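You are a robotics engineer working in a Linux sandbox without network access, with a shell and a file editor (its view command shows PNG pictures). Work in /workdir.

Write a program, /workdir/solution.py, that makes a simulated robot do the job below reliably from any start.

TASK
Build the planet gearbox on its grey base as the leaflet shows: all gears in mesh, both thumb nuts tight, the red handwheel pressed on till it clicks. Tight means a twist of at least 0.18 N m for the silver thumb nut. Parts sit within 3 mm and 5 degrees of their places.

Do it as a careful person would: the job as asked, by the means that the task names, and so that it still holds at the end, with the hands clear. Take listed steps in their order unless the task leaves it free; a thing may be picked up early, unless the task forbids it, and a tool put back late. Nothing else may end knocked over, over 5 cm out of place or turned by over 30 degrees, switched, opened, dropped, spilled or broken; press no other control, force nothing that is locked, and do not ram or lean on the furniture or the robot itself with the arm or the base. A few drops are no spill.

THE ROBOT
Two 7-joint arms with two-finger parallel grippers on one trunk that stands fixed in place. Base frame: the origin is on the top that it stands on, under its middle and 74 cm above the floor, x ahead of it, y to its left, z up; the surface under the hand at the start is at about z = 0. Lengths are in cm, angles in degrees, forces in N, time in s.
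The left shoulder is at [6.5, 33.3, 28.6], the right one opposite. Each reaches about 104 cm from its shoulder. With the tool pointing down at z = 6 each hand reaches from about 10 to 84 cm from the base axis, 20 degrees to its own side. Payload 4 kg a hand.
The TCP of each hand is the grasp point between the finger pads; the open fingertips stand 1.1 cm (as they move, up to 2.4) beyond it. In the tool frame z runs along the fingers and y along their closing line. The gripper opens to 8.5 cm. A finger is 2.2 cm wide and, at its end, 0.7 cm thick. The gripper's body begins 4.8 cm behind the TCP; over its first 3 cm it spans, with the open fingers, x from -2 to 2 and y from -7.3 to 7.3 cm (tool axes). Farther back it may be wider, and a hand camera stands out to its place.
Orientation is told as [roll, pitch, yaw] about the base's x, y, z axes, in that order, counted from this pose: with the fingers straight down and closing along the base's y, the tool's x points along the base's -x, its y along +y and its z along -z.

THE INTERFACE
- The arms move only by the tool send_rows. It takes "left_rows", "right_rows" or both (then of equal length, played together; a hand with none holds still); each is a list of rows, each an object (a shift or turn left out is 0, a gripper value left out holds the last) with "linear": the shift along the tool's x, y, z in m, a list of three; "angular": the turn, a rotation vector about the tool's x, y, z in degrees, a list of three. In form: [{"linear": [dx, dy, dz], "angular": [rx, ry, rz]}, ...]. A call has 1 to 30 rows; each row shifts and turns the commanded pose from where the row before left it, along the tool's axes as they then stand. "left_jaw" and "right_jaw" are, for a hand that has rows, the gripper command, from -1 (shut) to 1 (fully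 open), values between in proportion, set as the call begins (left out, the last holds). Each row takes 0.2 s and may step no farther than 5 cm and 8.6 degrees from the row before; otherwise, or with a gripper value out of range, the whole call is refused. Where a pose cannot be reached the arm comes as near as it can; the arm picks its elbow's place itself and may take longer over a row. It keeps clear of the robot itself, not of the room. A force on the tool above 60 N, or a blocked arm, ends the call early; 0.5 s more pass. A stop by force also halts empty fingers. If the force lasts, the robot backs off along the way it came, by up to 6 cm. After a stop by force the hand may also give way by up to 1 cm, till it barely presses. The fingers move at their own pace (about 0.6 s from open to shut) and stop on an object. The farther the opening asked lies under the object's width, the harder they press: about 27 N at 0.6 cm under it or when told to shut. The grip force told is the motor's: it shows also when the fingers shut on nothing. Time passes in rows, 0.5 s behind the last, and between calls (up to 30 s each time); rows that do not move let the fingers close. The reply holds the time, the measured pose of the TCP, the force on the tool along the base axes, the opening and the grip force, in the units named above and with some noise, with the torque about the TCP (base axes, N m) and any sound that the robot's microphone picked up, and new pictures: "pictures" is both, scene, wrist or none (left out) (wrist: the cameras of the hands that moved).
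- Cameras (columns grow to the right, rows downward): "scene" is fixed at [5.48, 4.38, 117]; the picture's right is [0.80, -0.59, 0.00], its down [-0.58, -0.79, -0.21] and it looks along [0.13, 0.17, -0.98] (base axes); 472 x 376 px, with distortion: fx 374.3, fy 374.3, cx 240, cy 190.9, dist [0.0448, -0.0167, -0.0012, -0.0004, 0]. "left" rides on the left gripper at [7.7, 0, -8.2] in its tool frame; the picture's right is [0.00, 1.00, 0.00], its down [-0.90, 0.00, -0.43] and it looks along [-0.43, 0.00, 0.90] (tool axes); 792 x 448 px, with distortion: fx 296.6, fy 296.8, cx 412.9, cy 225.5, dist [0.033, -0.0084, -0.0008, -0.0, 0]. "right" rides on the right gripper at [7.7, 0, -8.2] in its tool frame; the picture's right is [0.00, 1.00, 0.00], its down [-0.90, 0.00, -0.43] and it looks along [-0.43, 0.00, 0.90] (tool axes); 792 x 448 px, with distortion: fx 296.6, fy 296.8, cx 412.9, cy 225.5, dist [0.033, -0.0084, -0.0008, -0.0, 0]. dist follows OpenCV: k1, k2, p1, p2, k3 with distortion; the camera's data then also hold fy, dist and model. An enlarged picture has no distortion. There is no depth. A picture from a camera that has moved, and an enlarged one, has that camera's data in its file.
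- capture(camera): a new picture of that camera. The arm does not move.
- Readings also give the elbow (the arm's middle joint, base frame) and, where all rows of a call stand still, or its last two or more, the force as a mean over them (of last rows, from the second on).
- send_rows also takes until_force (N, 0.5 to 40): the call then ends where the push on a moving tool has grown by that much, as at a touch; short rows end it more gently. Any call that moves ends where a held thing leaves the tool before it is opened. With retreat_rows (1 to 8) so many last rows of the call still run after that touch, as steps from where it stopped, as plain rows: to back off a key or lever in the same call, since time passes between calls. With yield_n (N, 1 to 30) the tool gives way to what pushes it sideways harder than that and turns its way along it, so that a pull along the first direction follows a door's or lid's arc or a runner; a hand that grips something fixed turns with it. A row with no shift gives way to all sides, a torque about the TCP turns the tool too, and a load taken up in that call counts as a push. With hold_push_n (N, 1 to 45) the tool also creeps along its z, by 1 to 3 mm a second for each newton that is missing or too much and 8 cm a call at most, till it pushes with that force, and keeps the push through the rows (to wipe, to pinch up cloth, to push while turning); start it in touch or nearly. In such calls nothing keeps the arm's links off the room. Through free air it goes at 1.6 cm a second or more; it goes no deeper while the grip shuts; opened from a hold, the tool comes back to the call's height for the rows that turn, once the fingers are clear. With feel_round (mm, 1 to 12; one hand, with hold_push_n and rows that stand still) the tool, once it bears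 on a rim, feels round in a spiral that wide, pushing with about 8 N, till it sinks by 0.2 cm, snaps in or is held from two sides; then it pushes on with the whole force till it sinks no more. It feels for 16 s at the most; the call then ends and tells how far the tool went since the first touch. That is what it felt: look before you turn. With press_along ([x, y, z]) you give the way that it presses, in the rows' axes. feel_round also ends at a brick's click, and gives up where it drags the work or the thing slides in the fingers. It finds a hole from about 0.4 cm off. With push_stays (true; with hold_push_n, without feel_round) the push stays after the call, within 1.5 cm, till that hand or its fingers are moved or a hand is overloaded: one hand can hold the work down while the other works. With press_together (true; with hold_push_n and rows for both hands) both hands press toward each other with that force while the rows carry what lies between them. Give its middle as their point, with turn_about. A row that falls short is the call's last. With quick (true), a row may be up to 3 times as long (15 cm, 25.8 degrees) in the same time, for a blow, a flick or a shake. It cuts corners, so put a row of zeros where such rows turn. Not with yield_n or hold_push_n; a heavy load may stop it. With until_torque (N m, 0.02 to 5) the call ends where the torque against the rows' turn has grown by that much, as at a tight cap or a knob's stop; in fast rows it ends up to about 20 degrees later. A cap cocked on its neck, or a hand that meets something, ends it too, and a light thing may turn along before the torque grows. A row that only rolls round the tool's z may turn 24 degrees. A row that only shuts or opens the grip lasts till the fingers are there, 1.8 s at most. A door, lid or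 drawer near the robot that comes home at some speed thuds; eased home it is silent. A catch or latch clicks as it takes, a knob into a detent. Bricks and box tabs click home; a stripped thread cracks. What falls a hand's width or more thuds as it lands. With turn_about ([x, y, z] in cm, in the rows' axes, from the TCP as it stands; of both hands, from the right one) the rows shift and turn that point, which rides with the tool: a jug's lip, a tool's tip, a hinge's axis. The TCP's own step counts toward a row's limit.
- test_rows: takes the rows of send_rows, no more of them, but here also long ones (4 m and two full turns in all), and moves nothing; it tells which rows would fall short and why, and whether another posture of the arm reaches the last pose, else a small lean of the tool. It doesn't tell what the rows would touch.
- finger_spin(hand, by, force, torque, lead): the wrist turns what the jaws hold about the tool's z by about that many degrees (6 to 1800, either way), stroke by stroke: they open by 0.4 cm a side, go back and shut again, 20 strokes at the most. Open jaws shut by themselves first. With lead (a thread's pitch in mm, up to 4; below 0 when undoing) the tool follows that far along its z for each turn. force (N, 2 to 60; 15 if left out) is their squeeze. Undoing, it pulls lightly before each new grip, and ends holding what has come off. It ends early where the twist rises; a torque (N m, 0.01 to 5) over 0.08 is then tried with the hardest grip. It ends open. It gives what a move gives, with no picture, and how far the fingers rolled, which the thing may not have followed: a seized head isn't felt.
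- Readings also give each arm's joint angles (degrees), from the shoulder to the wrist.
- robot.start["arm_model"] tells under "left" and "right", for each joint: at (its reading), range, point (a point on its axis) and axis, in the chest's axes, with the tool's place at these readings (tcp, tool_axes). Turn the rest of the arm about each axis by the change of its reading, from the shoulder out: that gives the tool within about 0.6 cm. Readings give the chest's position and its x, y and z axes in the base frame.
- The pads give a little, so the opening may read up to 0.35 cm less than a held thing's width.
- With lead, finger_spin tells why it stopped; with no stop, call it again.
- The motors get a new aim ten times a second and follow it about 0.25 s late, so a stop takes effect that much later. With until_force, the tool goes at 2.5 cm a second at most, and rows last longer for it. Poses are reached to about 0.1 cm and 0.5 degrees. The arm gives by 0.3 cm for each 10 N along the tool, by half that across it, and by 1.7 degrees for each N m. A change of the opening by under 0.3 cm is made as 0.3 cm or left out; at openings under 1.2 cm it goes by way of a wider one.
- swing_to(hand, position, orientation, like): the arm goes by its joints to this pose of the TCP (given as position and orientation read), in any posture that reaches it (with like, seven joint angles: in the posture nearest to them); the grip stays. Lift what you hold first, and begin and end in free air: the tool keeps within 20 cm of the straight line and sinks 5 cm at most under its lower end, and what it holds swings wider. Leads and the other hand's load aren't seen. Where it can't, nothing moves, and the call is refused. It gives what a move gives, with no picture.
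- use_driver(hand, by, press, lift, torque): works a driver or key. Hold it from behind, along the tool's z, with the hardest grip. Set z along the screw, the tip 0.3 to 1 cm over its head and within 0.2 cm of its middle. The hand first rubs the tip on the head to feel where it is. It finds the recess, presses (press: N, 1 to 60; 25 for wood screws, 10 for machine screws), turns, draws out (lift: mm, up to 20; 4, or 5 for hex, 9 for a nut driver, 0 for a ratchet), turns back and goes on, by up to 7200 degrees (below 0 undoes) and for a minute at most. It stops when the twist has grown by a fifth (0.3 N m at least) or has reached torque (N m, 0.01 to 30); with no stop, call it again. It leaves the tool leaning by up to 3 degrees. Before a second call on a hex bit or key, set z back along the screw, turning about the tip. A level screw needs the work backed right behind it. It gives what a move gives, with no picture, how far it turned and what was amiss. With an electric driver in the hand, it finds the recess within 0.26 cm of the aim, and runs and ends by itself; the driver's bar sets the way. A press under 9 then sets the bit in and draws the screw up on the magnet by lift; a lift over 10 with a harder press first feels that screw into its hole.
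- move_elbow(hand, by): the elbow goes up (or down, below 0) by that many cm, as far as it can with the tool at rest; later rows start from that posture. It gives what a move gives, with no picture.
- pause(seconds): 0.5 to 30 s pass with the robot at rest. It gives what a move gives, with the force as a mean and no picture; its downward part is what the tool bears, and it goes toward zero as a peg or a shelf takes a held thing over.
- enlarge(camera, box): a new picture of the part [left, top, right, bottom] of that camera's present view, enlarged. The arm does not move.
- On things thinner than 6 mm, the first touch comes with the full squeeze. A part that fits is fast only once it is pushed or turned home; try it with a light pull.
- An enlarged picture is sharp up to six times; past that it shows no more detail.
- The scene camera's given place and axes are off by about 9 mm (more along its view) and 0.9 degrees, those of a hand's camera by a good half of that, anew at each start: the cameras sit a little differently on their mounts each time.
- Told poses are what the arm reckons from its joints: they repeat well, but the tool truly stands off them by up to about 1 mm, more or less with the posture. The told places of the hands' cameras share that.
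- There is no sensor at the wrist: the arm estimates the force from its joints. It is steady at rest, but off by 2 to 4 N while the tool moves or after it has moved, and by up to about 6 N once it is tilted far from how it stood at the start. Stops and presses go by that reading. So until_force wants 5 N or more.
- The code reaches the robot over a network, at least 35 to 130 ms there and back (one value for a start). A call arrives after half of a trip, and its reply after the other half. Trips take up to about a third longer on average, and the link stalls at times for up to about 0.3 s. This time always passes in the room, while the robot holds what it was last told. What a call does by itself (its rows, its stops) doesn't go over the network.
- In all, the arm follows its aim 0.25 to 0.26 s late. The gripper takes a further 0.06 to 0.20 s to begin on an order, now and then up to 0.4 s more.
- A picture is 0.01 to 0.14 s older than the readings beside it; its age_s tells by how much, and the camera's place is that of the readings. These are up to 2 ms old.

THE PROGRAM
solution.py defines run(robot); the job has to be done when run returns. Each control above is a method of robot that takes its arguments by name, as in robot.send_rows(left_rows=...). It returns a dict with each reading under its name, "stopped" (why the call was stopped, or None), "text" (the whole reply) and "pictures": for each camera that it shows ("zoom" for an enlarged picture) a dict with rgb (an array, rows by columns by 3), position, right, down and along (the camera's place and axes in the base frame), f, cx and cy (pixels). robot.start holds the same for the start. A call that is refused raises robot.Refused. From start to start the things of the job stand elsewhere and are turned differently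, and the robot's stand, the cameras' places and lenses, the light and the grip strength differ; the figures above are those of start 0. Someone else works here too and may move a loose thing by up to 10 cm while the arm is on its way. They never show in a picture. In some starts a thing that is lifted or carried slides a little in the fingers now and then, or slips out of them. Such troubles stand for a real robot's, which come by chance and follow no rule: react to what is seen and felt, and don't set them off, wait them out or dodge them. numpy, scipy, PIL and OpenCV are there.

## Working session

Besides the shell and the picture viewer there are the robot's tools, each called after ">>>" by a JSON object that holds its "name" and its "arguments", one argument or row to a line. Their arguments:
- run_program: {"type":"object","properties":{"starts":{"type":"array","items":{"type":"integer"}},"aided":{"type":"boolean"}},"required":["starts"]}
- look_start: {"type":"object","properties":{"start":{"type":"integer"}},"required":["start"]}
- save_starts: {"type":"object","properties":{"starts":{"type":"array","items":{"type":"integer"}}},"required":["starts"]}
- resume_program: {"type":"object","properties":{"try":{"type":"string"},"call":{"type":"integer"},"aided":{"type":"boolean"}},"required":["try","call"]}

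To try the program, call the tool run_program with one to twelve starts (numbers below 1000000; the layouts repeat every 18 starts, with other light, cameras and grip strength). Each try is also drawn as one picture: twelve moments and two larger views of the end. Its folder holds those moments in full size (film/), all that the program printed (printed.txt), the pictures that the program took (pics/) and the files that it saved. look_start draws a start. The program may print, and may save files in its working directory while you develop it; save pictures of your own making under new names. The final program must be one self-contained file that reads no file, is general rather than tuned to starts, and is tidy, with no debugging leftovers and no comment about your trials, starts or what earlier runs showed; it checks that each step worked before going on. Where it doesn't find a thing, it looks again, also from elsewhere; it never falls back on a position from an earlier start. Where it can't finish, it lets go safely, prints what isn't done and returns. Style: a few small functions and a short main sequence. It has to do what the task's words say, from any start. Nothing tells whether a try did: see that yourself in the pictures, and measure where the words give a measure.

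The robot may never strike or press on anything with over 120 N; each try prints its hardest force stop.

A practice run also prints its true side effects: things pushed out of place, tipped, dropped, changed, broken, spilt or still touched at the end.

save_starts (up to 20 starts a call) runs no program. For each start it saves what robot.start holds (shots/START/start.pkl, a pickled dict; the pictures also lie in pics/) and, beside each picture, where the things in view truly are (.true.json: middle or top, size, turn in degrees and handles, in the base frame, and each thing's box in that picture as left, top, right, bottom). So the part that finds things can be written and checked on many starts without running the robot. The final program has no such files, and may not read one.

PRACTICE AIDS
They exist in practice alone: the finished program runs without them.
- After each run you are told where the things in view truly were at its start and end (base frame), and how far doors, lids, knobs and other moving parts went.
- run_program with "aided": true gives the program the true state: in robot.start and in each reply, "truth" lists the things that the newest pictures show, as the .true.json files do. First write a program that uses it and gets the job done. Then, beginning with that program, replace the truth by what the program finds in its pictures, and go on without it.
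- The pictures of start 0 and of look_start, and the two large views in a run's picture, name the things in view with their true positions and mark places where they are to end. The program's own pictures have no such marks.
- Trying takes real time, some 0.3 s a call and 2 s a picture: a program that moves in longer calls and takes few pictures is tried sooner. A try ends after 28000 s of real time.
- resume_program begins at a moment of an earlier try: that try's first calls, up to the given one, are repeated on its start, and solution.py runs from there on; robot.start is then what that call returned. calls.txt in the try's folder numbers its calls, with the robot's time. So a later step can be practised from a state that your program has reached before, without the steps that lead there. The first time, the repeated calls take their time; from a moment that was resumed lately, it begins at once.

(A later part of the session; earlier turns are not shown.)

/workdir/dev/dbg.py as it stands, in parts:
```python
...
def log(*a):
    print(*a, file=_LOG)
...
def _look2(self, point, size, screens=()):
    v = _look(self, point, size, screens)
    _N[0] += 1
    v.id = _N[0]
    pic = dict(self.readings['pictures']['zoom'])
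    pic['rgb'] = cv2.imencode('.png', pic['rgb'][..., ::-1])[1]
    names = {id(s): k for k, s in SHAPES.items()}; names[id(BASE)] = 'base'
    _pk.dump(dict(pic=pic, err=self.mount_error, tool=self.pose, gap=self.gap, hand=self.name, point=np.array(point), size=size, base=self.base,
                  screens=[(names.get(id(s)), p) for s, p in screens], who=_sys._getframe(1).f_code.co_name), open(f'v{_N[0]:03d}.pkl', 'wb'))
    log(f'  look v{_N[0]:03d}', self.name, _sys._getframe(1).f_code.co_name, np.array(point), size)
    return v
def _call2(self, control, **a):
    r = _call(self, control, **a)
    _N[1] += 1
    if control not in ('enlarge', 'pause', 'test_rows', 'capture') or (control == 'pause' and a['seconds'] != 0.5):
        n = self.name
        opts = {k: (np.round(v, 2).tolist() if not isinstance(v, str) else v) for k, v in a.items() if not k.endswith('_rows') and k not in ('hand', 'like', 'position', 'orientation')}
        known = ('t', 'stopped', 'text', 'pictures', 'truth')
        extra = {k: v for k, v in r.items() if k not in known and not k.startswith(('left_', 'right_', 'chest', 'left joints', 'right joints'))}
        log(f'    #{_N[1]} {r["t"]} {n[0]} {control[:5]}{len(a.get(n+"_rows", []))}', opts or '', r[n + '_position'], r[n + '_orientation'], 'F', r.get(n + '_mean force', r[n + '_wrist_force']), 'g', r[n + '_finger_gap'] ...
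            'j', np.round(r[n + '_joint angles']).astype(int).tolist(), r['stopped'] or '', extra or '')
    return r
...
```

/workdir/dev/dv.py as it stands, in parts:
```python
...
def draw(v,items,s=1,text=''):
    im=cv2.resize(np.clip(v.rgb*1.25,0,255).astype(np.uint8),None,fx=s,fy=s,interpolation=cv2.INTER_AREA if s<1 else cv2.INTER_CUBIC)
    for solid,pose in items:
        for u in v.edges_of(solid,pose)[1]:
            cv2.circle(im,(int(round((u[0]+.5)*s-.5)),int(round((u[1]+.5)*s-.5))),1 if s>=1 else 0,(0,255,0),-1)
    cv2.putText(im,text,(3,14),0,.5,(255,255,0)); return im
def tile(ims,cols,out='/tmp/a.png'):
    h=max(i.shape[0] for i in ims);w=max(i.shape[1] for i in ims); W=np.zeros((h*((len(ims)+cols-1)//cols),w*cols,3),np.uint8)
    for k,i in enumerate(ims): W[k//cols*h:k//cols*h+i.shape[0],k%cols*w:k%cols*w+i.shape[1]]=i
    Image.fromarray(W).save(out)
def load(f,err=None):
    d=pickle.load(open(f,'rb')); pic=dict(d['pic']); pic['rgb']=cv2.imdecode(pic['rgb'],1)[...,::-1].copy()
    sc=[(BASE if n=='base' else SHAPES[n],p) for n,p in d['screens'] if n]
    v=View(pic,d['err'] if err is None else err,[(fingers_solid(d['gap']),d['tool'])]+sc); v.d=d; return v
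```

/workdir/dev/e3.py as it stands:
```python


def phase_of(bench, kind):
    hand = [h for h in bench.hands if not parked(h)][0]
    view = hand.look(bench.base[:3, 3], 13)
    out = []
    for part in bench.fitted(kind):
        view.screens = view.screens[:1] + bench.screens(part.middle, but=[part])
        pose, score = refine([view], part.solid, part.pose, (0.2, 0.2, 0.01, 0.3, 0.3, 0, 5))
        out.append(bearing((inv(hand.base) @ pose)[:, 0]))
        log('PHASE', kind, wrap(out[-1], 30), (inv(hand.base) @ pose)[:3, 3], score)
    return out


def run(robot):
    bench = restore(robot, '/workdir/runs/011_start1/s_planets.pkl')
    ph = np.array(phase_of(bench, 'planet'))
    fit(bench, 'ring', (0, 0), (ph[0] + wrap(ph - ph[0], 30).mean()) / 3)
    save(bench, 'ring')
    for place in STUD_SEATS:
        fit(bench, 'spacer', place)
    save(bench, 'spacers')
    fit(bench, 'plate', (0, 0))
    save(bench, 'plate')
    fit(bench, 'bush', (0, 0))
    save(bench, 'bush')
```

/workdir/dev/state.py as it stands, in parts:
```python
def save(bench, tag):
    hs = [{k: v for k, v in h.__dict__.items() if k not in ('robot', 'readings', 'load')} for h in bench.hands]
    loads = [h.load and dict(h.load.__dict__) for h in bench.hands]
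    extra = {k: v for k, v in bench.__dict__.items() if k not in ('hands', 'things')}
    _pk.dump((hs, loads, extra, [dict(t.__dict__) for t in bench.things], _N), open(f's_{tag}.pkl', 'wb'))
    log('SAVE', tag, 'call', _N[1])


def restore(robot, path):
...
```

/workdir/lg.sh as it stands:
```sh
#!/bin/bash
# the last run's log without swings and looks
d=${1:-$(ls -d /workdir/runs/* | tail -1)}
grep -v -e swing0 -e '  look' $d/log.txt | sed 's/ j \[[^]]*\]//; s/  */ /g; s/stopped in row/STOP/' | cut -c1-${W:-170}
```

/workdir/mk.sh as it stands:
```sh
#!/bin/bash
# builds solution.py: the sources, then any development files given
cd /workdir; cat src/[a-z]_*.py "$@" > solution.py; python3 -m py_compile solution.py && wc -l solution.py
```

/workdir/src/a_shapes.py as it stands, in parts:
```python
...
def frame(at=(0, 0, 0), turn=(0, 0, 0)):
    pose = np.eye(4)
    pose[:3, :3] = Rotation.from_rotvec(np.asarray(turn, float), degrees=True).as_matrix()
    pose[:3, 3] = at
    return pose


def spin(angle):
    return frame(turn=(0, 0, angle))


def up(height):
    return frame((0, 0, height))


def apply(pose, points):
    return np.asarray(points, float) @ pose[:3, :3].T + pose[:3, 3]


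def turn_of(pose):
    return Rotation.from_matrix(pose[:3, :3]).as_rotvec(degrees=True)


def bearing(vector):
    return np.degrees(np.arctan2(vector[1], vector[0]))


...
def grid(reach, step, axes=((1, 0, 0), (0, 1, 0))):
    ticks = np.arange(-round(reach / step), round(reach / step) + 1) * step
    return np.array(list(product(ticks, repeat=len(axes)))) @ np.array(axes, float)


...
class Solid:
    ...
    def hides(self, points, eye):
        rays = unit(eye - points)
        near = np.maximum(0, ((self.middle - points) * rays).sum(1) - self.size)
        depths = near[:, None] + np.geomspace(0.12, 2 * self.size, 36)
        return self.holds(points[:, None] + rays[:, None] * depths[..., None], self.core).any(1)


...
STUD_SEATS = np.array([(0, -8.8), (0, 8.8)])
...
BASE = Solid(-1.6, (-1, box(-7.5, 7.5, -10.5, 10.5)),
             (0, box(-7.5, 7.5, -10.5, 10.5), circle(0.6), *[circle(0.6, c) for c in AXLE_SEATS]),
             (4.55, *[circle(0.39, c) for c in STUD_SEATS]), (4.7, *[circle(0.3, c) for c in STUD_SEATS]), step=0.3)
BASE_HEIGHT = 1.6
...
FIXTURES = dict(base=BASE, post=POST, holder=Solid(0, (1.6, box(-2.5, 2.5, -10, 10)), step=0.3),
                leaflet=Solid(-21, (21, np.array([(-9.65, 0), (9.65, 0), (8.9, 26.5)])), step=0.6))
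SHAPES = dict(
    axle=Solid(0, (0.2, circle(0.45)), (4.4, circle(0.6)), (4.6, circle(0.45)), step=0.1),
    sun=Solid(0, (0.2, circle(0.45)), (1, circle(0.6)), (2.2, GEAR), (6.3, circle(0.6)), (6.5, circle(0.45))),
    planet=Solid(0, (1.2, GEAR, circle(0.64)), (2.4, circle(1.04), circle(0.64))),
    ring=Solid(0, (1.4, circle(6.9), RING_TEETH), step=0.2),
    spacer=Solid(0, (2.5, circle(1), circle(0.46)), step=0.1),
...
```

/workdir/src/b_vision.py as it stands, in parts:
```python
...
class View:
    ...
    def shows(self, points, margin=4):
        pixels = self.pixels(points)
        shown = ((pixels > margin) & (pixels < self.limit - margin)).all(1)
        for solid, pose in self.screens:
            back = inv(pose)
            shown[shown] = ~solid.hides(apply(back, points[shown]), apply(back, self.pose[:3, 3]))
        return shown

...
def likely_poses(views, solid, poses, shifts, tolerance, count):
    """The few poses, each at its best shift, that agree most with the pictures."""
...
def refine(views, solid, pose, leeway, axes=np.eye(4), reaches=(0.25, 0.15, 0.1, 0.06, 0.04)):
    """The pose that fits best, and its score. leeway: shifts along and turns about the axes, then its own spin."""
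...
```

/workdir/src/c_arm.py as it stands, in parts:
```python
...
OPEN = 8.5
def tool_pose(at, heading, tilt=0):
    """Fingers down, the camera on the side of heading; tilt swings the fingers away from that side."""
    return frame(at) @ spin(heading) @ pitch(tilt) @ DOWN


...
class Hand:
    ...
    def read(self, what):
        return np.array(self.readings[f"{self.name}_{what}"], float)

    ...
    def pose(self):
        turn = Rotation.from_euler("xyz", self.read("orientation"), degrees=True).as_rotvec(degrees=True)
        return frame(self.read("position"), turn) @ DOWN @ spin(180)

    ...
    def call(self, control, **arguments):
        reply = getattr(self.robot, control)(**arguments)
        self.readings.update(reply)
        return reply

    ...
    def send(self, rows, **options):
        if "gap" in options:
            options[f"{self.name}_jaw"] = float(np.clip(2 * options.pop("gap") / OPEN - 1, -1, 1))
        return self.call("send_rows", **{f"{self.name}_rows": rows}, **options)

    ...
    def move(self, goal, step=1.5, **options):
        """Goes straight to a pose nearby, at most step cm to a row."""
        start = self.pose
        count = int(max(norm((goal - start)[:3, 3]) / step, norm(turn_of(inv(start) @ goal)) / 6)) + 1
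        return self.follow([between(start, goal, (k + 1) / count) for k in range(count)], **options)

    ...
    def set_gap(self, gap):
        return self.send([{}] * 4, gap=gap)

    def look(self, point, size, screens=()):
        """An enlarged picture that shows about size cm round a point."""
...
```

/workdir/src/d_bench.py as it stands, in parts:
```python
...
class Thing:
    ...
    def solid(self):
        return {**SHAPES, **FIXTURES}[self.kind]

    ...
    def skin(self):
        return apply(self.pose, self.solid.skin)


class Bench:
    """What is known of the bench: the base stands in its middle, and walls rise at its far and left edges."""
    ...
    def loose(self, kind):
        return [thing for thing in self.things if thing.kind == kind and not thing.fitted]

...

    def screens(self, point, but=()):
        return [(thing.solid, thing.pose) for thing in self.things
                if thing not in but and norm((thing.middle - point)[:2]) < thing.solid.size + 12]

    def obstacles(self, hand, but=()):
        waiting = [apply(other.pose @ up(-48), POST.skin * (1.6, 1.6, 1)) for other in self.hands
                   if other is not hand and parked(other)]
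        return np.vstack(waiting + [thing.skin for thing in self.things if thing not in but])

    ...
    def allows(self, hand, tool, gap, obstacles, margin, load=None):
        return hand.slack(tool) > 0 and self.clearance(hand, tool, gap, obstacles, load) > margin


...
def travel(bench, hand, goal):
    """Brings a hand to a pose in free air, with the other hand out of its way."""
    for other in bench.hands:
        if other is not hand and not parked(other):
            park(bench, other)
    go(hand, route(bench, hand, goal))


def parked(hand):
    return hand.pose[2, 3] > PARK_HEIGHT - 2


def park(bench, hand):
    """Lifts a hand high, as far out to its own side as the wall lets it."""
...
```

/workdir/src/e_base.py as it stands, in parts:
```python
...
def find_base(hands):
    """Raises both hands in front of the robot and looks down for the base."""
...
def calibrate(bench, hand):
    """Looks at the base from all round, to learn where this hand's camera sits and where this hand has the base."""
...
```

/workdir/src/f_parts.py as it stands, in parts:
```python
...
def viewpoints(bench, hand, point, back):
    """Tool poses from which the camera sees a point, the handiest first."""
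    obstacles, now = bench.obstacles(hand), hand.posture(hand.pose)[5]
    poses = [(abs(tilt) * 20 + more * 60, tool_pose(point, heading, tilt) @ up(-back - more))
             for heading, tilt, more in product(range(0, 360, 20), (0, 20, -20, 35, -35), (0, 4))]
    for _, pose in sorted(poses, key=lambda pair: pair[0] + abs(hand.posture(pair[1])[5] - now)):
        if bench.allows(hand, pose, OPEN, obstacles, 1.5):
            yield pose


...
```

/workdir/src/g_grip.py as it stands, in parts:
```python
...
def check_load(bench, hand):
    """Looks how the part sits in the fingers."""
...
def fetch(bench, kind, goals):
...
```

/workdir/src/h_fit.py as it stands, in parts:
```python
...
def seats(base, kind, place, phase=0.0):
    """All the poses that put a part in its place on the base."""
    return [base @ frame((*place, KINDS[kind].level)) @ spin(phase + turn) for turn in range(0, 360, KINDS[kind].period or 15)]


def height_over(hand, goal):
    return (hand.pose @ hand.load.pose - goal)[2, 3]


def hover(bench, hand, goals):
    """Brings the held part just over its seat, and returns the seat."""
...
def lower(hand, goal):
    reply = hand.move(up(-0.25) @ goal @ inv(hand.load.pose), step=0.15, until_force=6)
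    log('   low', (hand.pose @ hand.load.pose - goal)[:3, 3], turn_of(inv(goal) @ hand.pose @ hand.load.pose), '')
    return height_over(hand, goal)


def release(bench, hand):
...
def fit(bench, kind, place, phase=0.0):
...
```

>>> {"name": "resume_program", "arguments": {
  "try": "011_start1",
  "call": 322
}}

```text
start 1: the program crashed; ended at 643 s after 73 calls; force stops 0; side effects: none; picture: runs/012_start1/film.png
truly, at the start (base frame, cm): steel axle middle [37.9, -28.8, 2.3], turned 49.0 degrees; blue planet gear middle [24.1, 52.1, 1.2], turned -130.0 degrees; steel axle middle [42.3, -17.3, 2.3], turned -113.0 degrees; blue planet gear middle [21.0, 26.8, 1.2], turned -150.0 degrees; steel axle middle [45.8, 10.2, 2.3], turned -43.0 degrees; blue planet gear middle [32.6, 51.2, 1.2], turned 13.0 degrees; orange sun gear middle [46.7, 1.7, 3.3], turned -12.0 degrees; plywood ring gear middle [37.7, 36.9, 0.7], turned 161.0 degrees; clear bridge plate middle [55.3, -13.0, 0.5], turned -148.0 degrees; black spacer middle [22.3, -20.7, 1.3], turned 170.0 degrees; black spacer middle [40.7, -5.6, 1.3], turned -117.0 degrees; brass collar bush middle [19.5, 3.9, 0.9], turned -29.0 degrees; silver thumb nut middle [16.7, -13.7, 0.9], turned -127.0 degrees; silver thumb nut middle [14.5, -7.3, 0.9], turned 103.0 degrees; red handwheel middle [47.9, -26.2, 1.2], turned -21.0 degrees; gearbox leaflet middle [61.6, 20.8, 13.3], turned -92.0 degrees
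truly, at the end (base frame, cm): steel axle middle [32.5, 9.4, 2.7], turned 64.0 degrees; blue planet gear middle [32.5, 9.4, 2.8], turned 75.0 degrees; steel axle middle [32.5, 15.6, 2.7], turned -80.0 degrees; blue planet gear middle [37.9, 12.5, 2.8], turned 135.0 degrees; steel axle middle [37.9, 12.5, 2.7], turned -28.0 degrees; blue planet gear middle [32.5, 15.6, 2.8], turned -75.0 degrees; orange sun gear middle [34.3, 12.5, 3.9], turned -60.0 degrees; plywood ring gear middle [34.3, 12.5, 2.3], turned -160.0 degrees; clear bridge plate middle [55.3, -13.0, 0.5], turned -148.0 degrees; black spacer middle [22.3, -20.7, 1.3], turned 170.0 degrees; black spacer middle [34.4, 3.7, 2.9], turned -160.0 degrees; brass collar bush middle [19.5, 3.9, 0.9], turned -29.0 degrees; silver thumb nut middle [16.7, -13.7, 0.9], turned -127.0 degrees; silver thumb nut middle [14.5, -7.3, 0.9], turned 103.0 degrees; red handwheel middle [47.9, -26.2, 1.2], turned -21.0 degrees; axle holder middle [34.3, -13.0, 0.8], turned -90.0 degrees
Traceback (most recent call last):
  File "solution.py", line 962, in run
    fit(bench, 'spacer', place)
    ~~~^^^^^^^^^^^^^^^^^^^^^^^^
  File "solution.py", line 867, in fit
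    hand = fetch(bench, kind, seats(bench.base, kind, place, phase))
  File "solution.py", line 821, in fetch
    measure(bench, plan.hand, part, up(4 + part.solid.size) @ plan.tool)
    ~~~~~~~^^^^^^^^^^^^^^^^^^^^^^^^^^^^^^^^^^^^^^^^^^^^^^^^^^^^^^^^^^^^^
  File "solution.py", line 733, in measure
    raise Trouble(f"a {part.kind} is not where it was")
<run_path>.Trouble: a spacer is not where it was
```

```bash
cd /workdir && ./lg.sh | grep -v -e "jaw': 1.0" -e '  off' -e 'jaw' | tail -45; grep look runs/012_start1/log.txt | tail -12; cd dev; python3 - <<'EOF'
from dv import *
fs=sorted(glob.glob('/workdir/runs/012_start1/v*.pkl'))
tile([draw(load(f),[],0.5,f[-8:]) for f in fs],3)
EOF
```

```text
PLAN ring left [ 9.34 36.57 119.42 0.1 24.14 78.13] 0.12591622907561287 3.3 51.856818958052074
 #335 546.5 l send_7 {'until_force': 8} [43.36, 39.14, 3.33] [0.3, 0.4, 111.2] F [0.94, -2.42, 1.55] g 3.32 0.2 
 #336 548.0 l send_5 {'until_force': 8} [43.25, 39.26, 2.72] [0.0, -0.2, 110.8] F [1.22, -1.62, 0.89] g 3.32 0.0 
 #338 551.3 l send_5 [43.24, 39.22, 4.76] [0.0, -0.2, 110.8] F [-0.65, -0.69, 1.28] g 1.76 33.1 
LOADfree ring [0.09 5.98 2.69] change [-0.06 -0.06 0.01] [-0.13 -0.19 -0.5 ] 0.86
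LOAD ring [0.09 5.98 2.69] change [-0.06 -0.06 0.01] [-0.13 -0.19 -0.5 ] 0.86
 #341 555.3 l send_9 [43.23, 39.18, 14.01] [0.0, -0.2, 110.8] F [0.54, -0.15, -0.55] g 1.76 32.7 
 #344 562.5 l send_7 [37.17, 17.81, 7.5] [0.2, -0.2, 150.5] F [0.93, 0.39, -1.75] g 1.76 32.4 
LOADfree ring [0.09 5.99 2.67] change [ 0. 0.01 -0.02] [ 0.09 -0.1 -0.03] 0.87
LOAD ring [0.09 5.99 2.67] change [ 0. 0.01 -0.02] [ 0.09 -0.1 -0.03] 0.87
 #347 565.2 l send_5 [37.14, 17.88, 6.4] [0.2, -0.2, 150.5] F [0.89, -2.02, 0.25] g 1.76 32.7 
 off [-0.01 0.04 2.13] [-0.07 -0.03 -0.03]
 #348 566.6 l send_4 [37.16, 17.86, 5.98] [0.2, -0.2, 150.5] F [1.47, -0.32, -0.56] g 1.76 32.4 
 off [0.01 0.02 1.71] [-0.07 -0.03 -0.03]
 #349 567.7 l send_3 [37.12, 17.79, 5.65] [0.0, -0.6, 150.5] F [0.22, 0.12, -0.27] g 1.76 32.2 
 off [-0.05 -0.03 1.36] [ 0.37 -0.12 -0.03]
 #350 570.5 l send_13 {'until_force': 6} [37.18, 17.85, 4.31] [0.1, -0.2, 150.6] F [-0.7, -0.3, 3.2] g 1.76 33.1 STOP 11 (left hand): the force on the tool changed by as 
 low [0.04 0.01 0.03] [-0.04 -0.12 0.07] 
 #352 574.5 l send_9 [37.19, 17.89, 9.3] [0.1, -0.2, 150.6] F [-0.87, -0.29, 3.45] g 2.48 0.1 
FITTED ring [0.06 0.03 0.05] [-0.04 -0.1 0.02] 0.92
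SAVE ring call 355
 #357 581.2 l send_3 [37.17, 17.87, 10.03] [0.1, -0.2, 150.6] F [0.41, -0.05, 2.65] g 8.53 0.1 
 #360 587.2 l send_3 [40.63, -5.53, 8.85] [-0.2, 0.0, 60.0] F [-0.14, 0.37, 2.23] g 8.53 0.2 
MEASURE spacer [40.63 -5.52 0. ] [0.39 0.94 0. ] 0.7 moved [-0.07 0.08 0. ]
PLAN spacer left [-47.78 47.13 89.71 -0.62 44.08 -2.33] 1.0152779998242916 3.6 26.867729123479872
 #368 599.9 l send_8 {'until_force': 8} [40.67, -5.54, 3.93] [0.5, -0.9, 135.1] F [0.38, -2.23, 0.86] g 3.68 0.0 
 #369 601.2 l send_4 {'until_force': 8} [40.68, -5.56, 3.32] [0.5, -0.9, 135.1] F [-0.43, -2.07, 1.64] g 3.68 0.0 
 #371 604.5 l send_5 [40.66, -5.57, 5.34] [0.0, -0.9, 135.1] F [-0.81, -0.24, 0.95] g 1.88 32.9 
LOADfree spacer [-0.09 -0.03 3.43] change [-0.08 -0.01 0.12] [-0.19 -0.11 0. ] 0.81
LOAD spacer [-0.01 -0.03 3.35] change [-0. -0.02 0.03] [-0.08 0.24 -0. ] 0.56
 #374 607.3 l send_4 [40.69, -5.59, 7.99] [0.0, -0.9, 135.1] F [-0.76, -0.35, 2.25] g 1.88 33.3 
LOADfree spacer [-0.14 0.04 3.45] change [-0.12 0.07 0.1 ] [-0.16 -0.47 -0. ] 0.72
LOAD spacer [0.01 0.04 3.33] change [ 0.02 0.07 -0.02] [-0.7 -0.63 -0. ] 0.54
 #378 613.1 l send_5 [34.36, 3.72, 10.59] [-0.1, -0.6, 90.0] F [-1.08, -0.57, 1.61] g 1.88 33.2 
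 off [ 0.03 -0.03 5.64] [-0.13 -0.09 -0.33]
 #379 614.5 l send_4 [34.34, 3.76, 10.22] [-0.1, -0.6, 90.5] F [-1.97, -1.67, 1.55] g 1.88 32.8 
 off [0.01 0.01 5.27] [-0.13 -0.1 0.17]
 #380 615.6 l send_3 [34.32, 3.77, 9.83] [-0.5, -0.9, 90.5] F [-2.3, -0.92, 0.98] g 1.88 32.4 
 off [0.01 0.04 4.88] [ 0.36 -0.16 0.16]
 #381 622.2 l send_30 {'until_force': 6} [34.34, 3.78, 5.63] [-0.1, -1.0, 90.4] F [1.16, -0.38, 3.56] g 1.88 32.3 
 #382 624.5 l send_9 {'until_force': 6} [34.34, 3.77, 4.91] [-0.1, -0.9, 90.4] F [1.5, 0.21, 9.17] g 1.88 32.8 
 low [ 0.01 0.04 -0.04] [0.08 0.12 0.07] 
 #384 628.9 l send_9 [34.3, 3.82, 9.58] [-0.1, -1.0, 90.4] F [-1.5, -0.99, 0.71] g 2.76 0.1 
FITTED spacer [-0. 0.19 -0.25] [0.5 0.71 0. ] 0.88
MEASURE spacer [ 22.3 -20.54 0. ] [0. 0. 0.] 0.0 moved [0. 0.16 0. ]
  look v053 left look_at [37.7 36.9  0.7] 16.870832707519764
  look v054 left look_at [37.7 36.9  0.7] 16.870832707519764
  look v055 left check_load [37.65 36.95  2.78] 14.870832707519764
  look v056 left check_load [34.29 12.56  5.53] 14.870832707519764
  look v057 left look_at [34.27 12.58  2.32] 16.870832707519764
  look v058 left look_at [40.7  -5.6   1.25] 6.201562118716424
  look v059 left look_at [40.7  -5.6   1.25] 6.201562118716424
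  look v060 left check_load [40.64 -5.53  3.27] 4.201562118716424
  look v061 left check_load [34.27  3.79  9.53] 4.201562118716424
  look v062 left look_at [34.3   3.78  2.87] 6.201562118716424
  look v063 left look_at [ 22.3  -20.7    1.25] 6.201562118716424
  look v064 left look_at [ 22.3  -20.7    1.25] 6.201562118716424
```

View /tmp/a.png

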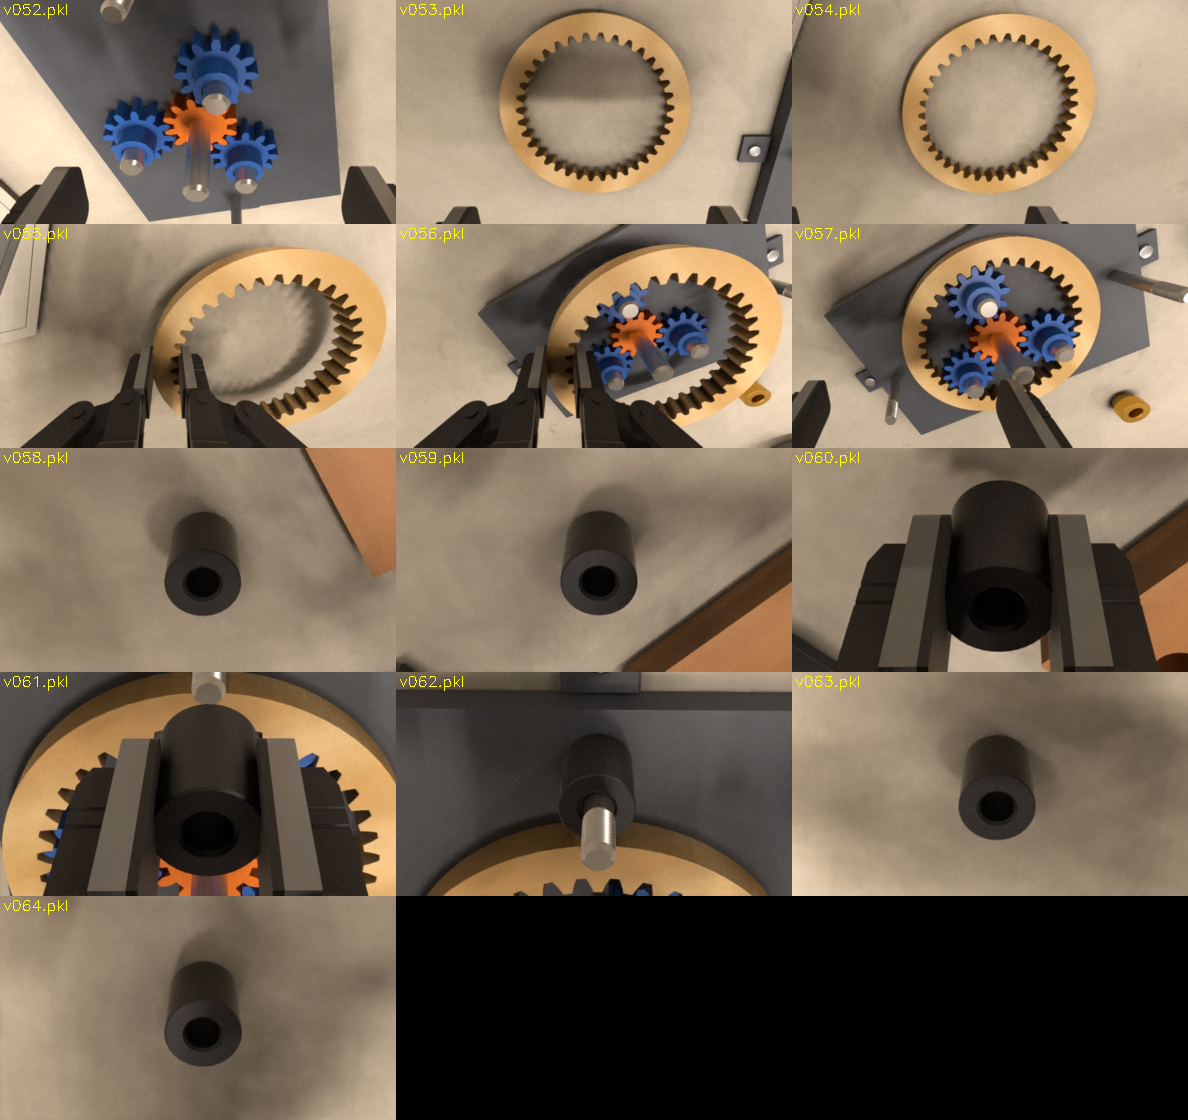

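```bash
cd /workdir && python3 - <<'EOF'
s=open('src/a_shapes.py').read()
s=s.replace("depths = near[:, None] + np.geomspace(0.12, 2 * self.size, 36)","depths = np.minimum(near[:, None] + np.geomspace(0.12, 2 * self.size, 36), norm(eye - points, axis=1)[:, None])")
open('src/a_shapes.py','w').write(s)
s=open('/workdir/dev/e3.py').read()
a=s.index('def run(')
open('/workdir/dev/e3.py','w').write(s[:a]+'''def nut(bench, place):
    hand = fetch(bench, 'nut', seats(bench.base, 'nut', place))
    goal = hover(bench, hand, seats(hand.base, 'nut', place))
    lower(hand, goal)
    save(bench, 'nut')
    r = hand.send([{}] * 3, hold_push_n=8, feel_round=2)
    log('   felt', height_over(hand, goal), r['stopped'])
    for k in range(5):
        r = hand.call('finger_spin', hand=hand.name, by=1800, lead=1.25, torque=0.3)
        log('   spun', height_over(hand, goal), repr(r['text'][-500:]))
        if r['stopped']: break
    save(bench, 'spun')
    hand.load = None
    hand.set_gap(OPEN)
    hand.move(up(4) @ hand.pose)
    hand.look(goal[:3, 3], 6)


def run(robot):
    bench = restore(robot, '/workdir/runs/012_start1/s_ring.pkl')
    for place in STUD_SEATS:
        fit(bench, 'spacer', place)
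    save(bench, 'spacers')
    fit(bench, 'plate', (0, 0))
    save(bench, 'plate')
    fit(bench, 'bush', (0, 0))
    save(bench, 'bush')
    nut(bench, STUD_SEATS[0])
''')
EOF
./mk.sh dev/dbg.py dev/state.py dev/e3.py
```

```text
983 solution.py
```

>>> {"name": "resume_program", "arguments": {
  "try": "012_start1",
  "call": 355
}}

```text
start 1: the program crashed; ended at 839 s after 145 calls; force stops 0; side effects: none; picture: runs/013_start1/film.png
truly, at the start (base frame, cm): steel axle middle [37.9, -28.8, 2.3], turned 49.0 degrees; blue planet gear middle [24.1, 52.1, 1.2], turned -130.0 degrees; steel axle middle [42.3, -17.3, 2.3], turned -113.0 degrees; blue planet gear middle [21.0, 26.8, 1.2], turned -150.0 degrees; steel axle middle [45.8, 10.2, 2.3], turned -43.0 degrees; blue planet gear middle [32.6, 51.2, 1.2], turned 13.0 degrees; orange sun gear middle [46.7, 1.7, 3.3], turned -12.0 degrees; plywood ring gear middle [37.7, 36.9, 0.7], turned 161.0 degrees; clear bridge plate middle [55.3, -13.0, 0.5], turned -148.0 degrees; black spacer middle [22.3, -20.7, 1.3], turned 170.0 degrees; black spacer middle [40.7, -5.6, 1.3], turned -117.0 degrees; brass collar bush middle [19.5, 3.9, 0.9], turned -29.0 degrees; silver thumb nut middle [16.7, -13.7, 0.9], turned -127.0 degrees; silver thumb nut middle [14.5, -7.3, 0.9], turned 103.0 degrees; red handwheel middle [47.9, -26.2, 1.2], turned -21.0 degrees; gearbox leaflet middle [61.6, 20.8, 13.3], turned -92.0 degrees
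truly, at the end (base frame, cm): steel axle middle [32.5, 9.4, 2.7], turned 64.0 degrees; blue planet gear middle [32.5, 9.4, 2.8], turned 75.0 degrees; steel axle middle [32.5, 15.6, 2.7], turned -80.0 degrees; blue planet gear middle [37.9, 12.5, 2.8], turned 136.0 degrees; steel axle middle [37.9, 12.5, 2.7], turned -28.0 degrees; blue planet gear middle [32.5, 15.6, 2.8], turned -76.0 degrees; orange sun gear middle [34.3, 12.5, 3.9], turned -59.0 degrees; plywood ring gear middle [34.3, 12.5, 2.3], turned -160.0 degrees; brass collar bush middle [34.3, 12.5, 5.1], turned -28.0 degrees; silver thumb nut middle [16.7, -13.7, 0.9], turned -127.0 degrees; silver thumb nut middle [20.7, -7.7, 0.9], turned 104.0 degrees; red handwheel middle [47.9, -26.2, 1.2], turned -21.0 degrees; axle holder middle [34.3, -13.0, 0.8], turned -90.0 degrees
Traceback (most recent call last):
  File "solution.py", line 983, in run
    nut(bench, STUD_SEATS[0])
    ~~~^^^^^^^^^^^^^^^^^^^^^^
  File "solution.py", line 957, in nut
    hand = fetch(bench, 'nut', seats(bench.base, 'nut', place))
  File "solution.py", line 824, in fetch
    pick(bench, part, plan)
    ~~~~^^^^^^^^^^^^^^^^^^^
  File "solution.py", line 814, in pick
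    check_load(bench, hand)
    ~~~~~~~~~~^^^^^^^^^^^^^
  File "solution.py", line 791, in check_load
    raise Trouble(f"the {load.kind} is not in the fingers")
<run_path>.Trouble: the nut is not in the fingers
```

```bash
cd /workdir && ./lg.sh | grep -v -e "jaw': 1.0" -e '  off' -e 'jaw' -e 'send_[0-9]* \[' | tail -42; tail -14 runs/013_start1/log.txt | cut -c1-150; cd dev; python3 - <<'EOF'
from dv import *
fs=sorted(glob.glob('/workdir/runs/013_start1/v*.pkl'))[10:]
tile([draw(load(f),[],0.5,f[-8:]) for f in fs],3)
EOF
```

```text
LOAD plate [-0. 0.99 1.47] change [-0.01 0.1 -0.04] [ 0.01 0.03 -0.08] 0.91
LOADfree plate [-0.05 0.93 1.45] change [-0.05 -0.05 -0.02] [-0.1 0.11 0.06] 0.89
LOAD plate [-0.05 0.93 1.45] change [-0.05 -0.05 -0.02] [-0.1 0.11 0.06] 0.89
 off [0.03 0.01 3.9 ] [ 0.01 0.13 -0.13]
 off [0.02 0. 3.52] [ 0.01 0.03 -0.13]
 off [-0.06 -0.02 3.24] [ 0.01 0.03 -0.13]
 #449 732.3 l send_26 {'until_force': 6} [35.19, 12.51, 7.78] [0.0, 0.0, 90.2] F [-0.6, -0.5, 1.6] g 7.8 32.9 STOP 9 (left hand): the force on the tool changed by as much
 low [-0.01 -0.02 2.21] [-0.09 0.03 0.17] 
 #450 750.9 l send_3 {'hold_push_n': 10, 'feel_round': 3} [35.15, 12.67, 5.54] [0.3, 0.5, 90.5] F [0.18, 0.05, 7.57] g 7.8 32.8 {'the left tool went since the first touch
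 felt -0.02333217556076672 7, 1.3, 54.8, -0.5, 108.3, 0.6]
right_elbow: [11.71, -43.69, 68.9]
left joints allow a turn about the tool's z of: [190.0, -300.0]
the left tool went since the first touch: [-0.06, 0.16, -0.05]
chest position: [0.01, 0.01, 28.59]
chest axes: [[1.0, 0.0, 0.0001], [0.0, 1.0, 0.0], [-0.0001, 0.0, 1.0]]
FITTED plate [-0.05 0.07 0.04] [-0.3 0.11 0.1 ] 0.84
SAVE plate call 455
MEASURE bush [19.5 4.03 -0.01] [-0.41 0.37 0. ] 0.65 moved [-0. 0.13 -0.01]
PLAN bush left [-63.69 36.93 117.74 -2.11 37.12 -1.82] 11.843084262429795 4.2 94.96131850219841
 #466 784.9 l send_6 {'until_force': 8} [19.77, 3.62, 4.15] [0.5, -11.7, 119.6] F [-0.49, -1.59, 3.39] g 4.16 0.1 
 #467 786.5 l send_5 {'until_force': 8} [19.77, 3.59, 3.45] [0.5, -11.8, 120.1] F [0.37, -1.31, 2.46] g 4.16 0.1 
LOADfree bush [ 0.11 -0.02 3.6 ] change [-0.09 -0. 0.1 ] [ 1.32 -0.18 -0.17] 0.59
LOAD bush [ 0.19 -0.02 3.53] change [-0.01 -0. 0.03] [ 0.85 -0.44 -0.17] 0.66
LOADfree bush [ 0.02 -0.06 3.7 ] change [-0.17 -0.04 0.17] [-0.62 -0.41 0. ] 0.63
LOAD bush [ 0.19 -0.06 3.53] change [-0. -0.04 0. ] [ 0.06 -0.06 -0.02] 0.73
 off [0.05 0. 3.94] [ 0.25 0.13 -0.13]
 off [-0.06 0.01 3.54] [ 0.17 0.08 -0.14]
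 off [-0.01 0.04 3.24] [-0.22 -0.25 0.45]
 #480 805.4 l send_26 {'until_force': 6} [34.49, 12.12, 8.47] [0.8, -11.2, 120.4] F [-0.9, 0.2, 1.5] g 2.6 33.2 STOP 19 (left hand): the force on the tool changed by as m
 low [-0.02 -0.02 0.85] [-0.13 -0.2 -0.05] 
 #481 810.3 l send_3 {'hold_push_n': 10, 'feel_round': 3} [34.48, 12.29, 7.65] [0.9, -11.1, 120.0] F [-0.23, 0.44, 8.08] g 2.6 32.6 STOP 3 (left hand): it sank and bears 
 felt 0.03086489543123605 0.0, -270.0]
the left tool went since the first touch: [-0.04, 0.18, -0.79]
chest position: [0.01, 0.01, 28.59]
chest axes: [[1.0, 0.0, 0.0], [0.0, 1.0, 0.0], [0.0, 0.0, 1.0]]
STOP 3 (left hand): it sank and bears again, or is held from two sides; the commanded pose is now the measured one
FITTED bush [-0.06 0.08 0.03] [0.46 0.26 0. ] 0.88
SAVE bush call 486
MEASURE nut [14.45 -7.14 -0.01] [ 0.27 -0.13 -0. ] 0.59 moved [-0.05 0.16 -0.01]
PLAN nut left [-78.28 38.43 113.05 0.39 28.76 -3.62] 0.3032392200415946 4.359999999999999 32.73061480170712
 #497 834.2 l send_6 {'until_force': 8} [14.46, -7.12, 3.64] [-0.3, -0.3, 105.3] F [-1.8, 0.12, 1.01] g 4.4 0.0 
 #498 835.8 l send_5 {'until_force': 8} [14.47, -7.19, 2.94] [0.1, -0.1, 104.8] F [-0.92, -0.69, 0.9] g 4.4 0.1 
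    #487 819.1 l send_4 {'left_jaw': 1.0} [34.46, 12.3, 12.61] [0.9, -11.1, 120.0] F [0.0, 0.02, 1.84] g 8.53 0.1 j [39, 28, 0, 109, 4, 54, 19]  
    #488 821.0 l swing0  [26.77, 0.98, 10.56] [2.3, -4.9, 79.6] F [2.0, 0.2, 1.0] g 8.53 0.1 j [57, 29, -2, 110, 3, 46, 40]  
    #489 822.8 l swing0  [14.45, -7.32, 8.44] [0.1, 0.0, 39.8] F [-0.3, -1.2, 4.5] g 8.53 0.1 j [76, 32, -2, 111, 2, 38, 60]  
  look v078 left look_at [14.5  -7.3   0.85] 6.24154284253656
    #492 827.8 l swing0  [14.51, -7.36, 8.63] [0.1, 0.0, 102.9] F [0.7, -0.7, 1.2] g 8.53 0.2 j [77, 32, -1, 111, 0, 38, -1]  
  look v079 left look_at [14.5  -7.3   0.85] 6.24154284253656
MEASURE nut [14.45 -7.14 -0.01] [ 0.27 -0.13 -0.  ] 0.59 moved [-0.05  0.16 -0.01]
PLAN nut left [-78.28  38.43 113.05   0.39  28.76  -3.62] 0.3032392200415946 4.359999999999999 32.73061480170712
    #495 831.5 l send_4 {'left_jaw': 0.03} [14.48, -7.31, 8.6] [0.1, 0.0, 102.9] F [1.0, -0.87, 0.77] g 4.4 0.0 j [77, 32, -1, 111, 0, 38, -1]  
    #496 832.5 l swing0  [14.39, -7.15, 5.55] [-0.3, -0.3, 104.8] F [-0.9, -1.9, 1.1] g 4.4 0.0 j [78, 35, 0, 112, 0, 33, -4]  
    #497 834.2 l send_6 {'until_force': 8} [14.46, -7.12, 3.64] [-0.3, -0.3, 105.3] F [-1.8, 0.12, 1.01] g 4.4 0.0 j [78, 38, 0, 113, 0, 30, -4]  
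    #498 835.8 l send_5 {'until_force': 8} [14.47, -7.19, 2.94] [0.1, -0.1, 104.8] F [-0.92, -0.69, 0.9] g 4.4 0.1 j [78, 38, 0, 113, 0, 28, -3]  
    #499 837.5 l send_4 {'left_jaw': -1.0} [14.47, -7.2, 2.95] [0.1, -0.1, 104.8] F [-0.94, -0.75, 0.9] g 0.0 26.0 j [78, 38, 0, 113, 0, 28, -3]  
    #500 839.0 l send_5  [14.45, -7.19, 4.96] [0.1, 0.0, 104.8] F [-0.96, -1.27, -0.08] g 0.0 26.7 j [77, 36, -1, 113, 0, 32, -3]  
```

View /tmp/a.png

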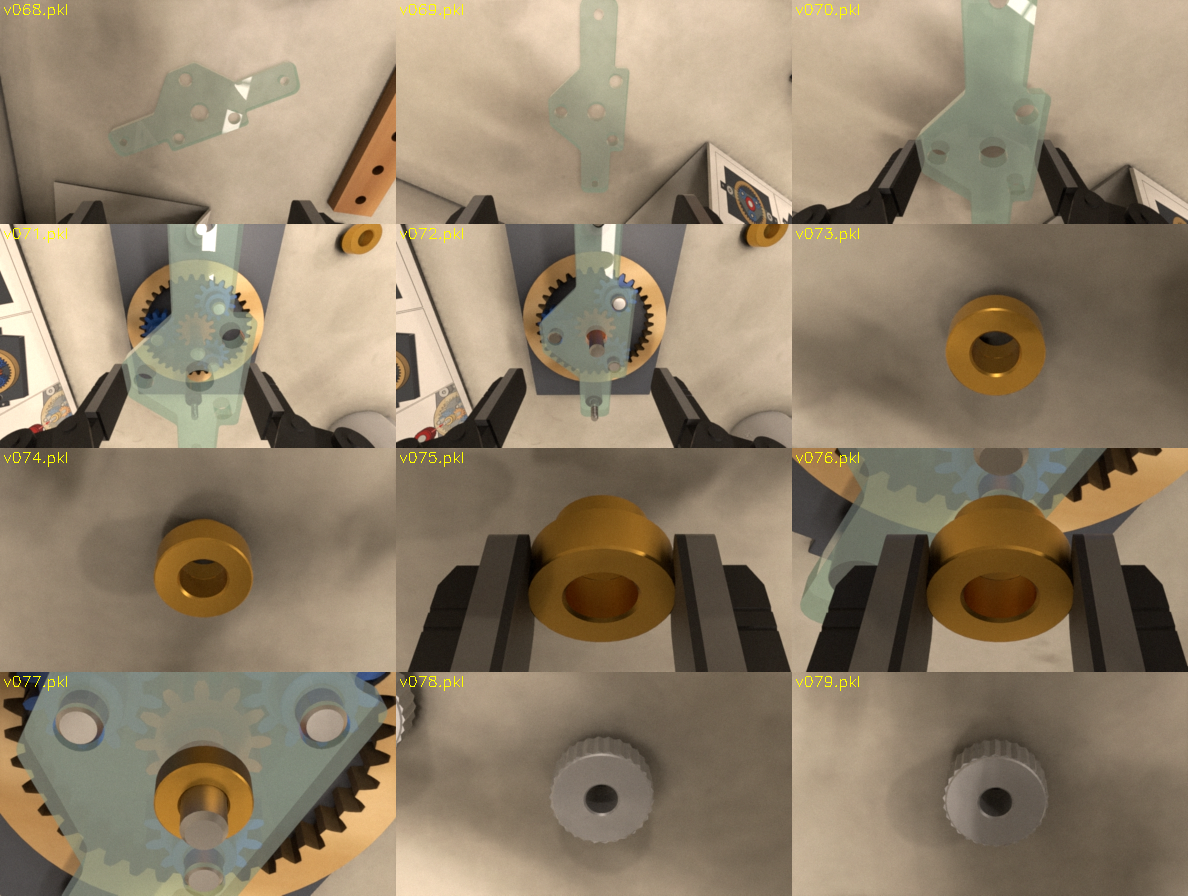

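```bash
cd /workdir && python3 - <<'EOF'
s=open('/workdir/dev/e3.py').read()
a=s.index('def run(')
open('/workdir/dev/e3.py','w').write(s[:a]+'''def run(robot):
    bench = restore(robot, '/workdir/runs/013_start1/s_bush.pkl')
    bench.things.remove(min(bench.loose('nut'), key=lambda t: t.pose[0, 3]))
    nut(bench, STUD_SEATS[0])
    save(bench, 'nut1')
    hand = fetch(bench, 'wheel', seats(bench.base, 'wheel', (0, 0)))
    goal = hover(bench, hand, seats(hand.base, 'wheel', (0, 0)))
    lower(hand, goal)
    save(bench, 'wheel')
    for f in (8, 15, 22, 30):
        r = hand.send([{}] * 8, hold_push_n=f)
        log('   push', f, height_over(hand, goal), repr(r['text'][-300:]))
    check_load(bench, hand)
    release(bench, hand)
    hand.look(goal[:3, 3], 8)
''')
EOF
./mk.sh dev/dbg.py dev/state.py dev/e3.py
```

```text
988 solution.py
```

>>> {"name": "resume_program", "arguments": {
  "try": "013_start1",
  "call": 486
}}

```text
start 1: the program crashed; ended at 842 s after 15 calls; force stops 0; side effects: none; picture: runs/014_start1/film.png
truly, at the start (base frame, cm): steel axle middle [37.9, -28.8, 2.3], turned 49.0 degrees; blue planet gear middle [24.1, 52.1, 1.2], turned -130.0 degrees; steel axle middle [42.3, -17.3, 2.3], turned -113.0 degrees; blue planet gear middle [21.0, 26.8, 1.2], turned -150.0 degrees; steel axle middle [45.8, 10.2, 2.3], turned -43.0 degrees; blue planet gear middle [32.6, 51.2, 1.2], turned 13.0 degrees; orange sun gear middle [46.7, 1.7, 3.3], turned -12.0 degrees; plywood ring gear middle [37.7, 36.9, 0.7], turned 161.0 degrees; clear bridge plate middle [55.3, -13.0, 0.5], turned -148.0 degrees; black spacer middle [22.3, -20.7, 1.3], turned 170.0 degrees; black spacer middle [40.7, -5.6, 1.3], turned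 -117.0 degrees; brass collar bush middle [19.5, 3.9, 0.9], turned -29.0 degrees; silver thumb nut middle [16.7, -13.7, 0.9], turned -127.0 degrees; silver thumb nut middle [14.5, -7.3, 0.9], turned 103.0 degrees; red handwheel middle [47.9, -26.2, 1.2], turned -21.0 degrees; gearbox leaflet middle [61.6, 20.8, 13.3], turned -92.0 degrees
truly, at the end (base frame, cm): steel axle middle [32.5, 9.4, 2.7], turned 64.0 degrees; blue planet gear middle [32.5, 9.4, 2.8], turned 75.0 degrees; steel axle middle [32.5, 15.6, 2.7], turned -80.0 degrees; blue planet gear middle [37.9, 12.5, 2.8], turned 136.0 degrees; steel axle middle [37.9, 12.5, 2.7], turned -28.0 degrees; blue planet gear middle [32.5, 15.6, 2.8], turned -76.0 degrees; orange sun gear middle [34.3, 12.5, 3.9], turned -59.0 degrees; plywood ring gear middle [34.3, 12.5, 2.3], turned -160.0 degrees; clear bridge plate middle [35.2, 12.6, 4.6], turned -90.0 degrees; black spacer middle [34.3, 21.3, 2.9], turned 156.0 degrees; brass collar bush middle [34.3, 12.5, 5.1], turned -28.0 degrees; silver thumb nut middle [16.3, -19.9, 0.9], turned -140.0 degrees; silver thumb nut middle [14.5, -7.3, 0.9], turned 103.0 degrees; red handwheel middle [47.9, -26.2, 1.2], turned -21.0 degrees; axle holder middle [34.3, -13.0, 0.8], turned -90.0 degrees; dowel pin middle [28.9, -56.5, 2.3], turned -90.0 degrees
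Traceback (most recent call last):
  File "solution.py", line 977, in run
    nut(bench, STUD_SEATS[0])
    ~~~^^^^^^^^^^^^^^^^^^^^^^
  File "solution.py", line 957, in nut
    hand = fetch(bench, 'nut', seats(bench.base, 'nut', place))
  File "solution.py", line 824, in fetch
    pick(bench, part, plan)
    ~~~~^^^^^^^^^^^^^^^^^^^
  File "solution.py", line 814, in pick
    check_load(bench, hand)
    ~~~~~~~~~~^^^^^^^^^^^^^
  File "solution.py", line 791, in check_load
    raise Trouble(f"the {load.kind} is not in the fingers")
<run_path>.Trouble: the nut is not in the fingers
```

```bash
cd /workdir && cat > dev/e4.py <<'EOF'


LEAFLET_STANCE = frame(turn=(90, 0, 0))


def find_leaflet(bench):
    """Looks at the leaflet behind the base, and puts its true pose in place of the rough ones."""
    rough = bench.base @ frame((27.5, 0, -BASE_HEIGHT))
    for hand, turn, tilt in product(sorted(bench.hands, key=parked), (0, 15, -15), (30, 20)):
        pose = bench.base @ tool_pose((4, 0, 34), 180 + turn, tilt)
        if bench.allows(hand, pose, OPEN, bench.obstacles(hand), 2):
            travel(bench, hand, pose)
            view = hand.look(apply(rough, (-3, 0, 9)), 55)
            guesses = [rough @ spin(angle) @ LEAFLET_STANCE for angle in range(-12, 13, 1)]
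            pose, score = max((refine([view], FIXTURES["leaflet"], guess, (2, 2, 0, 0, 0, 2, 0), reaches=(0.8, 0.5, 0.3))
                               for guess in likely_poses([view], FIXTURES["leaflet"], guesses, grid(15, 0.3, ((0.4, 0, 0), (0, 1, 0))), 0.3, 4)), key=lambda fit: fit[1])
            log('LEAFLET', pose[:3, 3], bearing(pose[:, 0]), score)
            bench.things = [thing for thing in bench.things if thing.kind != "leaflet"] + [Thing("leaflet", pose)]
            return


def look_down(bench, point, back, size):
    """A view of a point by the handier hand, or None if neither can see it."""
    for hand in sorted(bench.hands, key=lambda hand: norm((point - hand.shoulder)[:2]) + 18 * parked(hand)):
        for pose in viewpoints(bench, hand, point, back):
            travel(bench, hand, pose)
            return hand.look(point, size, bench.screens(point, reach=40))


def scan(bench, near):
    spots = apply(bench.base, grid(56, 4) - (0, 0, BASE_HEIGHT))
    spots = spots[abs(apply(inv(bench.base), spots)[:, 0]) < 37]
    for thing in bench.things:
        spots = spots[np.min(norm(spots[:, None, :2] - thing.skin[::3, :2], axis=2), axis=1) > 1.5]
    while len(spots):
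        first = np.argmin(norm(spots - near, axis=1))
        view = look_down(bench, spots[norm(spots - spots[first], axis=1) < 22].mean(0), 28, 32)
        done = norm(spots - spots[first], axis=1) < 5
        log('SCAN', len(spots), spots[first], view is None)
        spots = spots[~(done | (view is not None and view.shows(spots, 30)))]


def run(robot):
    readings = dict(robot.start)
    hands = [Hand(robot, name, readings) for name in ("left", "right")]
    bench = Bench(hands, find_base(hands))
    bench.things += [Thing("leaflet", bench.base @ frame((26, y, -BASE_HEIGHT)) @ LEAFLET_STANCE) for y in (-12, 12)]
    for hand in hands[::-1]:
        calibrate(bench, hand)
        log('CAL', hand.base[:3, 3], turn_of(hand.base), hand.mount_error[:3, 3], turn_of(hand.mount_error))
    find_leaflet(bench)
    scan(bench, bench.base[:3, 3] + (0, 200, 0))
    save(bench, 'scan')
    park(bench, [h for h in hands if not parked(h)][0])
    hands[0].call('capture', camera='scene')
EOF
python3 - <<'EOF'
s=open('/workdir/src/d_bench.py').read()
s=s.replace("def screens(self, point, but=()):","def screens(self, point, but=(), reach=12):").replace("thing.solid.size + 12]","thing.solid.size + reach]")
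open('/workdir/src/d_bench.py','w').write(s)
s=open('/workdir/src/f_parts.py').read()
s=s.replace('''        if bench.allows(hand, pose, OPEN, obstacles, 1.5):
            yield pose''','''        eye = (pose @ hand.mount)[:3, 3]
        if bench.allows(hand, pose, OPEN, obstacles, 1.5) and not any(
                solid.hides(apply(inv(at), [point]), apply(inv(at), eye))[0] for solid, at in tall):
            yield pose''').replace('''    poses = [(abs(tilt)''','''    tall = [(thing.solid, thing.pose) for thing in bench.things if thing.kind in ("post", "leaflet")]
    poses = [(abs(tilt)''')
open('/workdir/src/f_parts.py','w').write(s)
s=open('/workdir/dev/dbg.py').read()
s=s.replace("names = {id(s): k for k, s in SHAPES.items()}; names[id(BASE)] = 'base'","names = {id(s): k for k, s in {**SHAPES, **FIXTURES}.items()}")
s=s.replace("if k not in known and not k.startswith(","if k not in known and 'went since' not in k and not k.startswith(")
open('/workdir/dev/dbg.py','w').write(s)
s=open('/workdir/dev/dv.py').read()
s=s.replace("(BASE if n=='base' else SHAPES[n],p)","({**SHAPES,**FIXTURES}[n],p)")
open('/workdir/dev/dv.py','w').write(s)
EOF
./mk.sh dev/dbg.py dev/state.py dev/e4.py
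```

```text
999 solution.py
```

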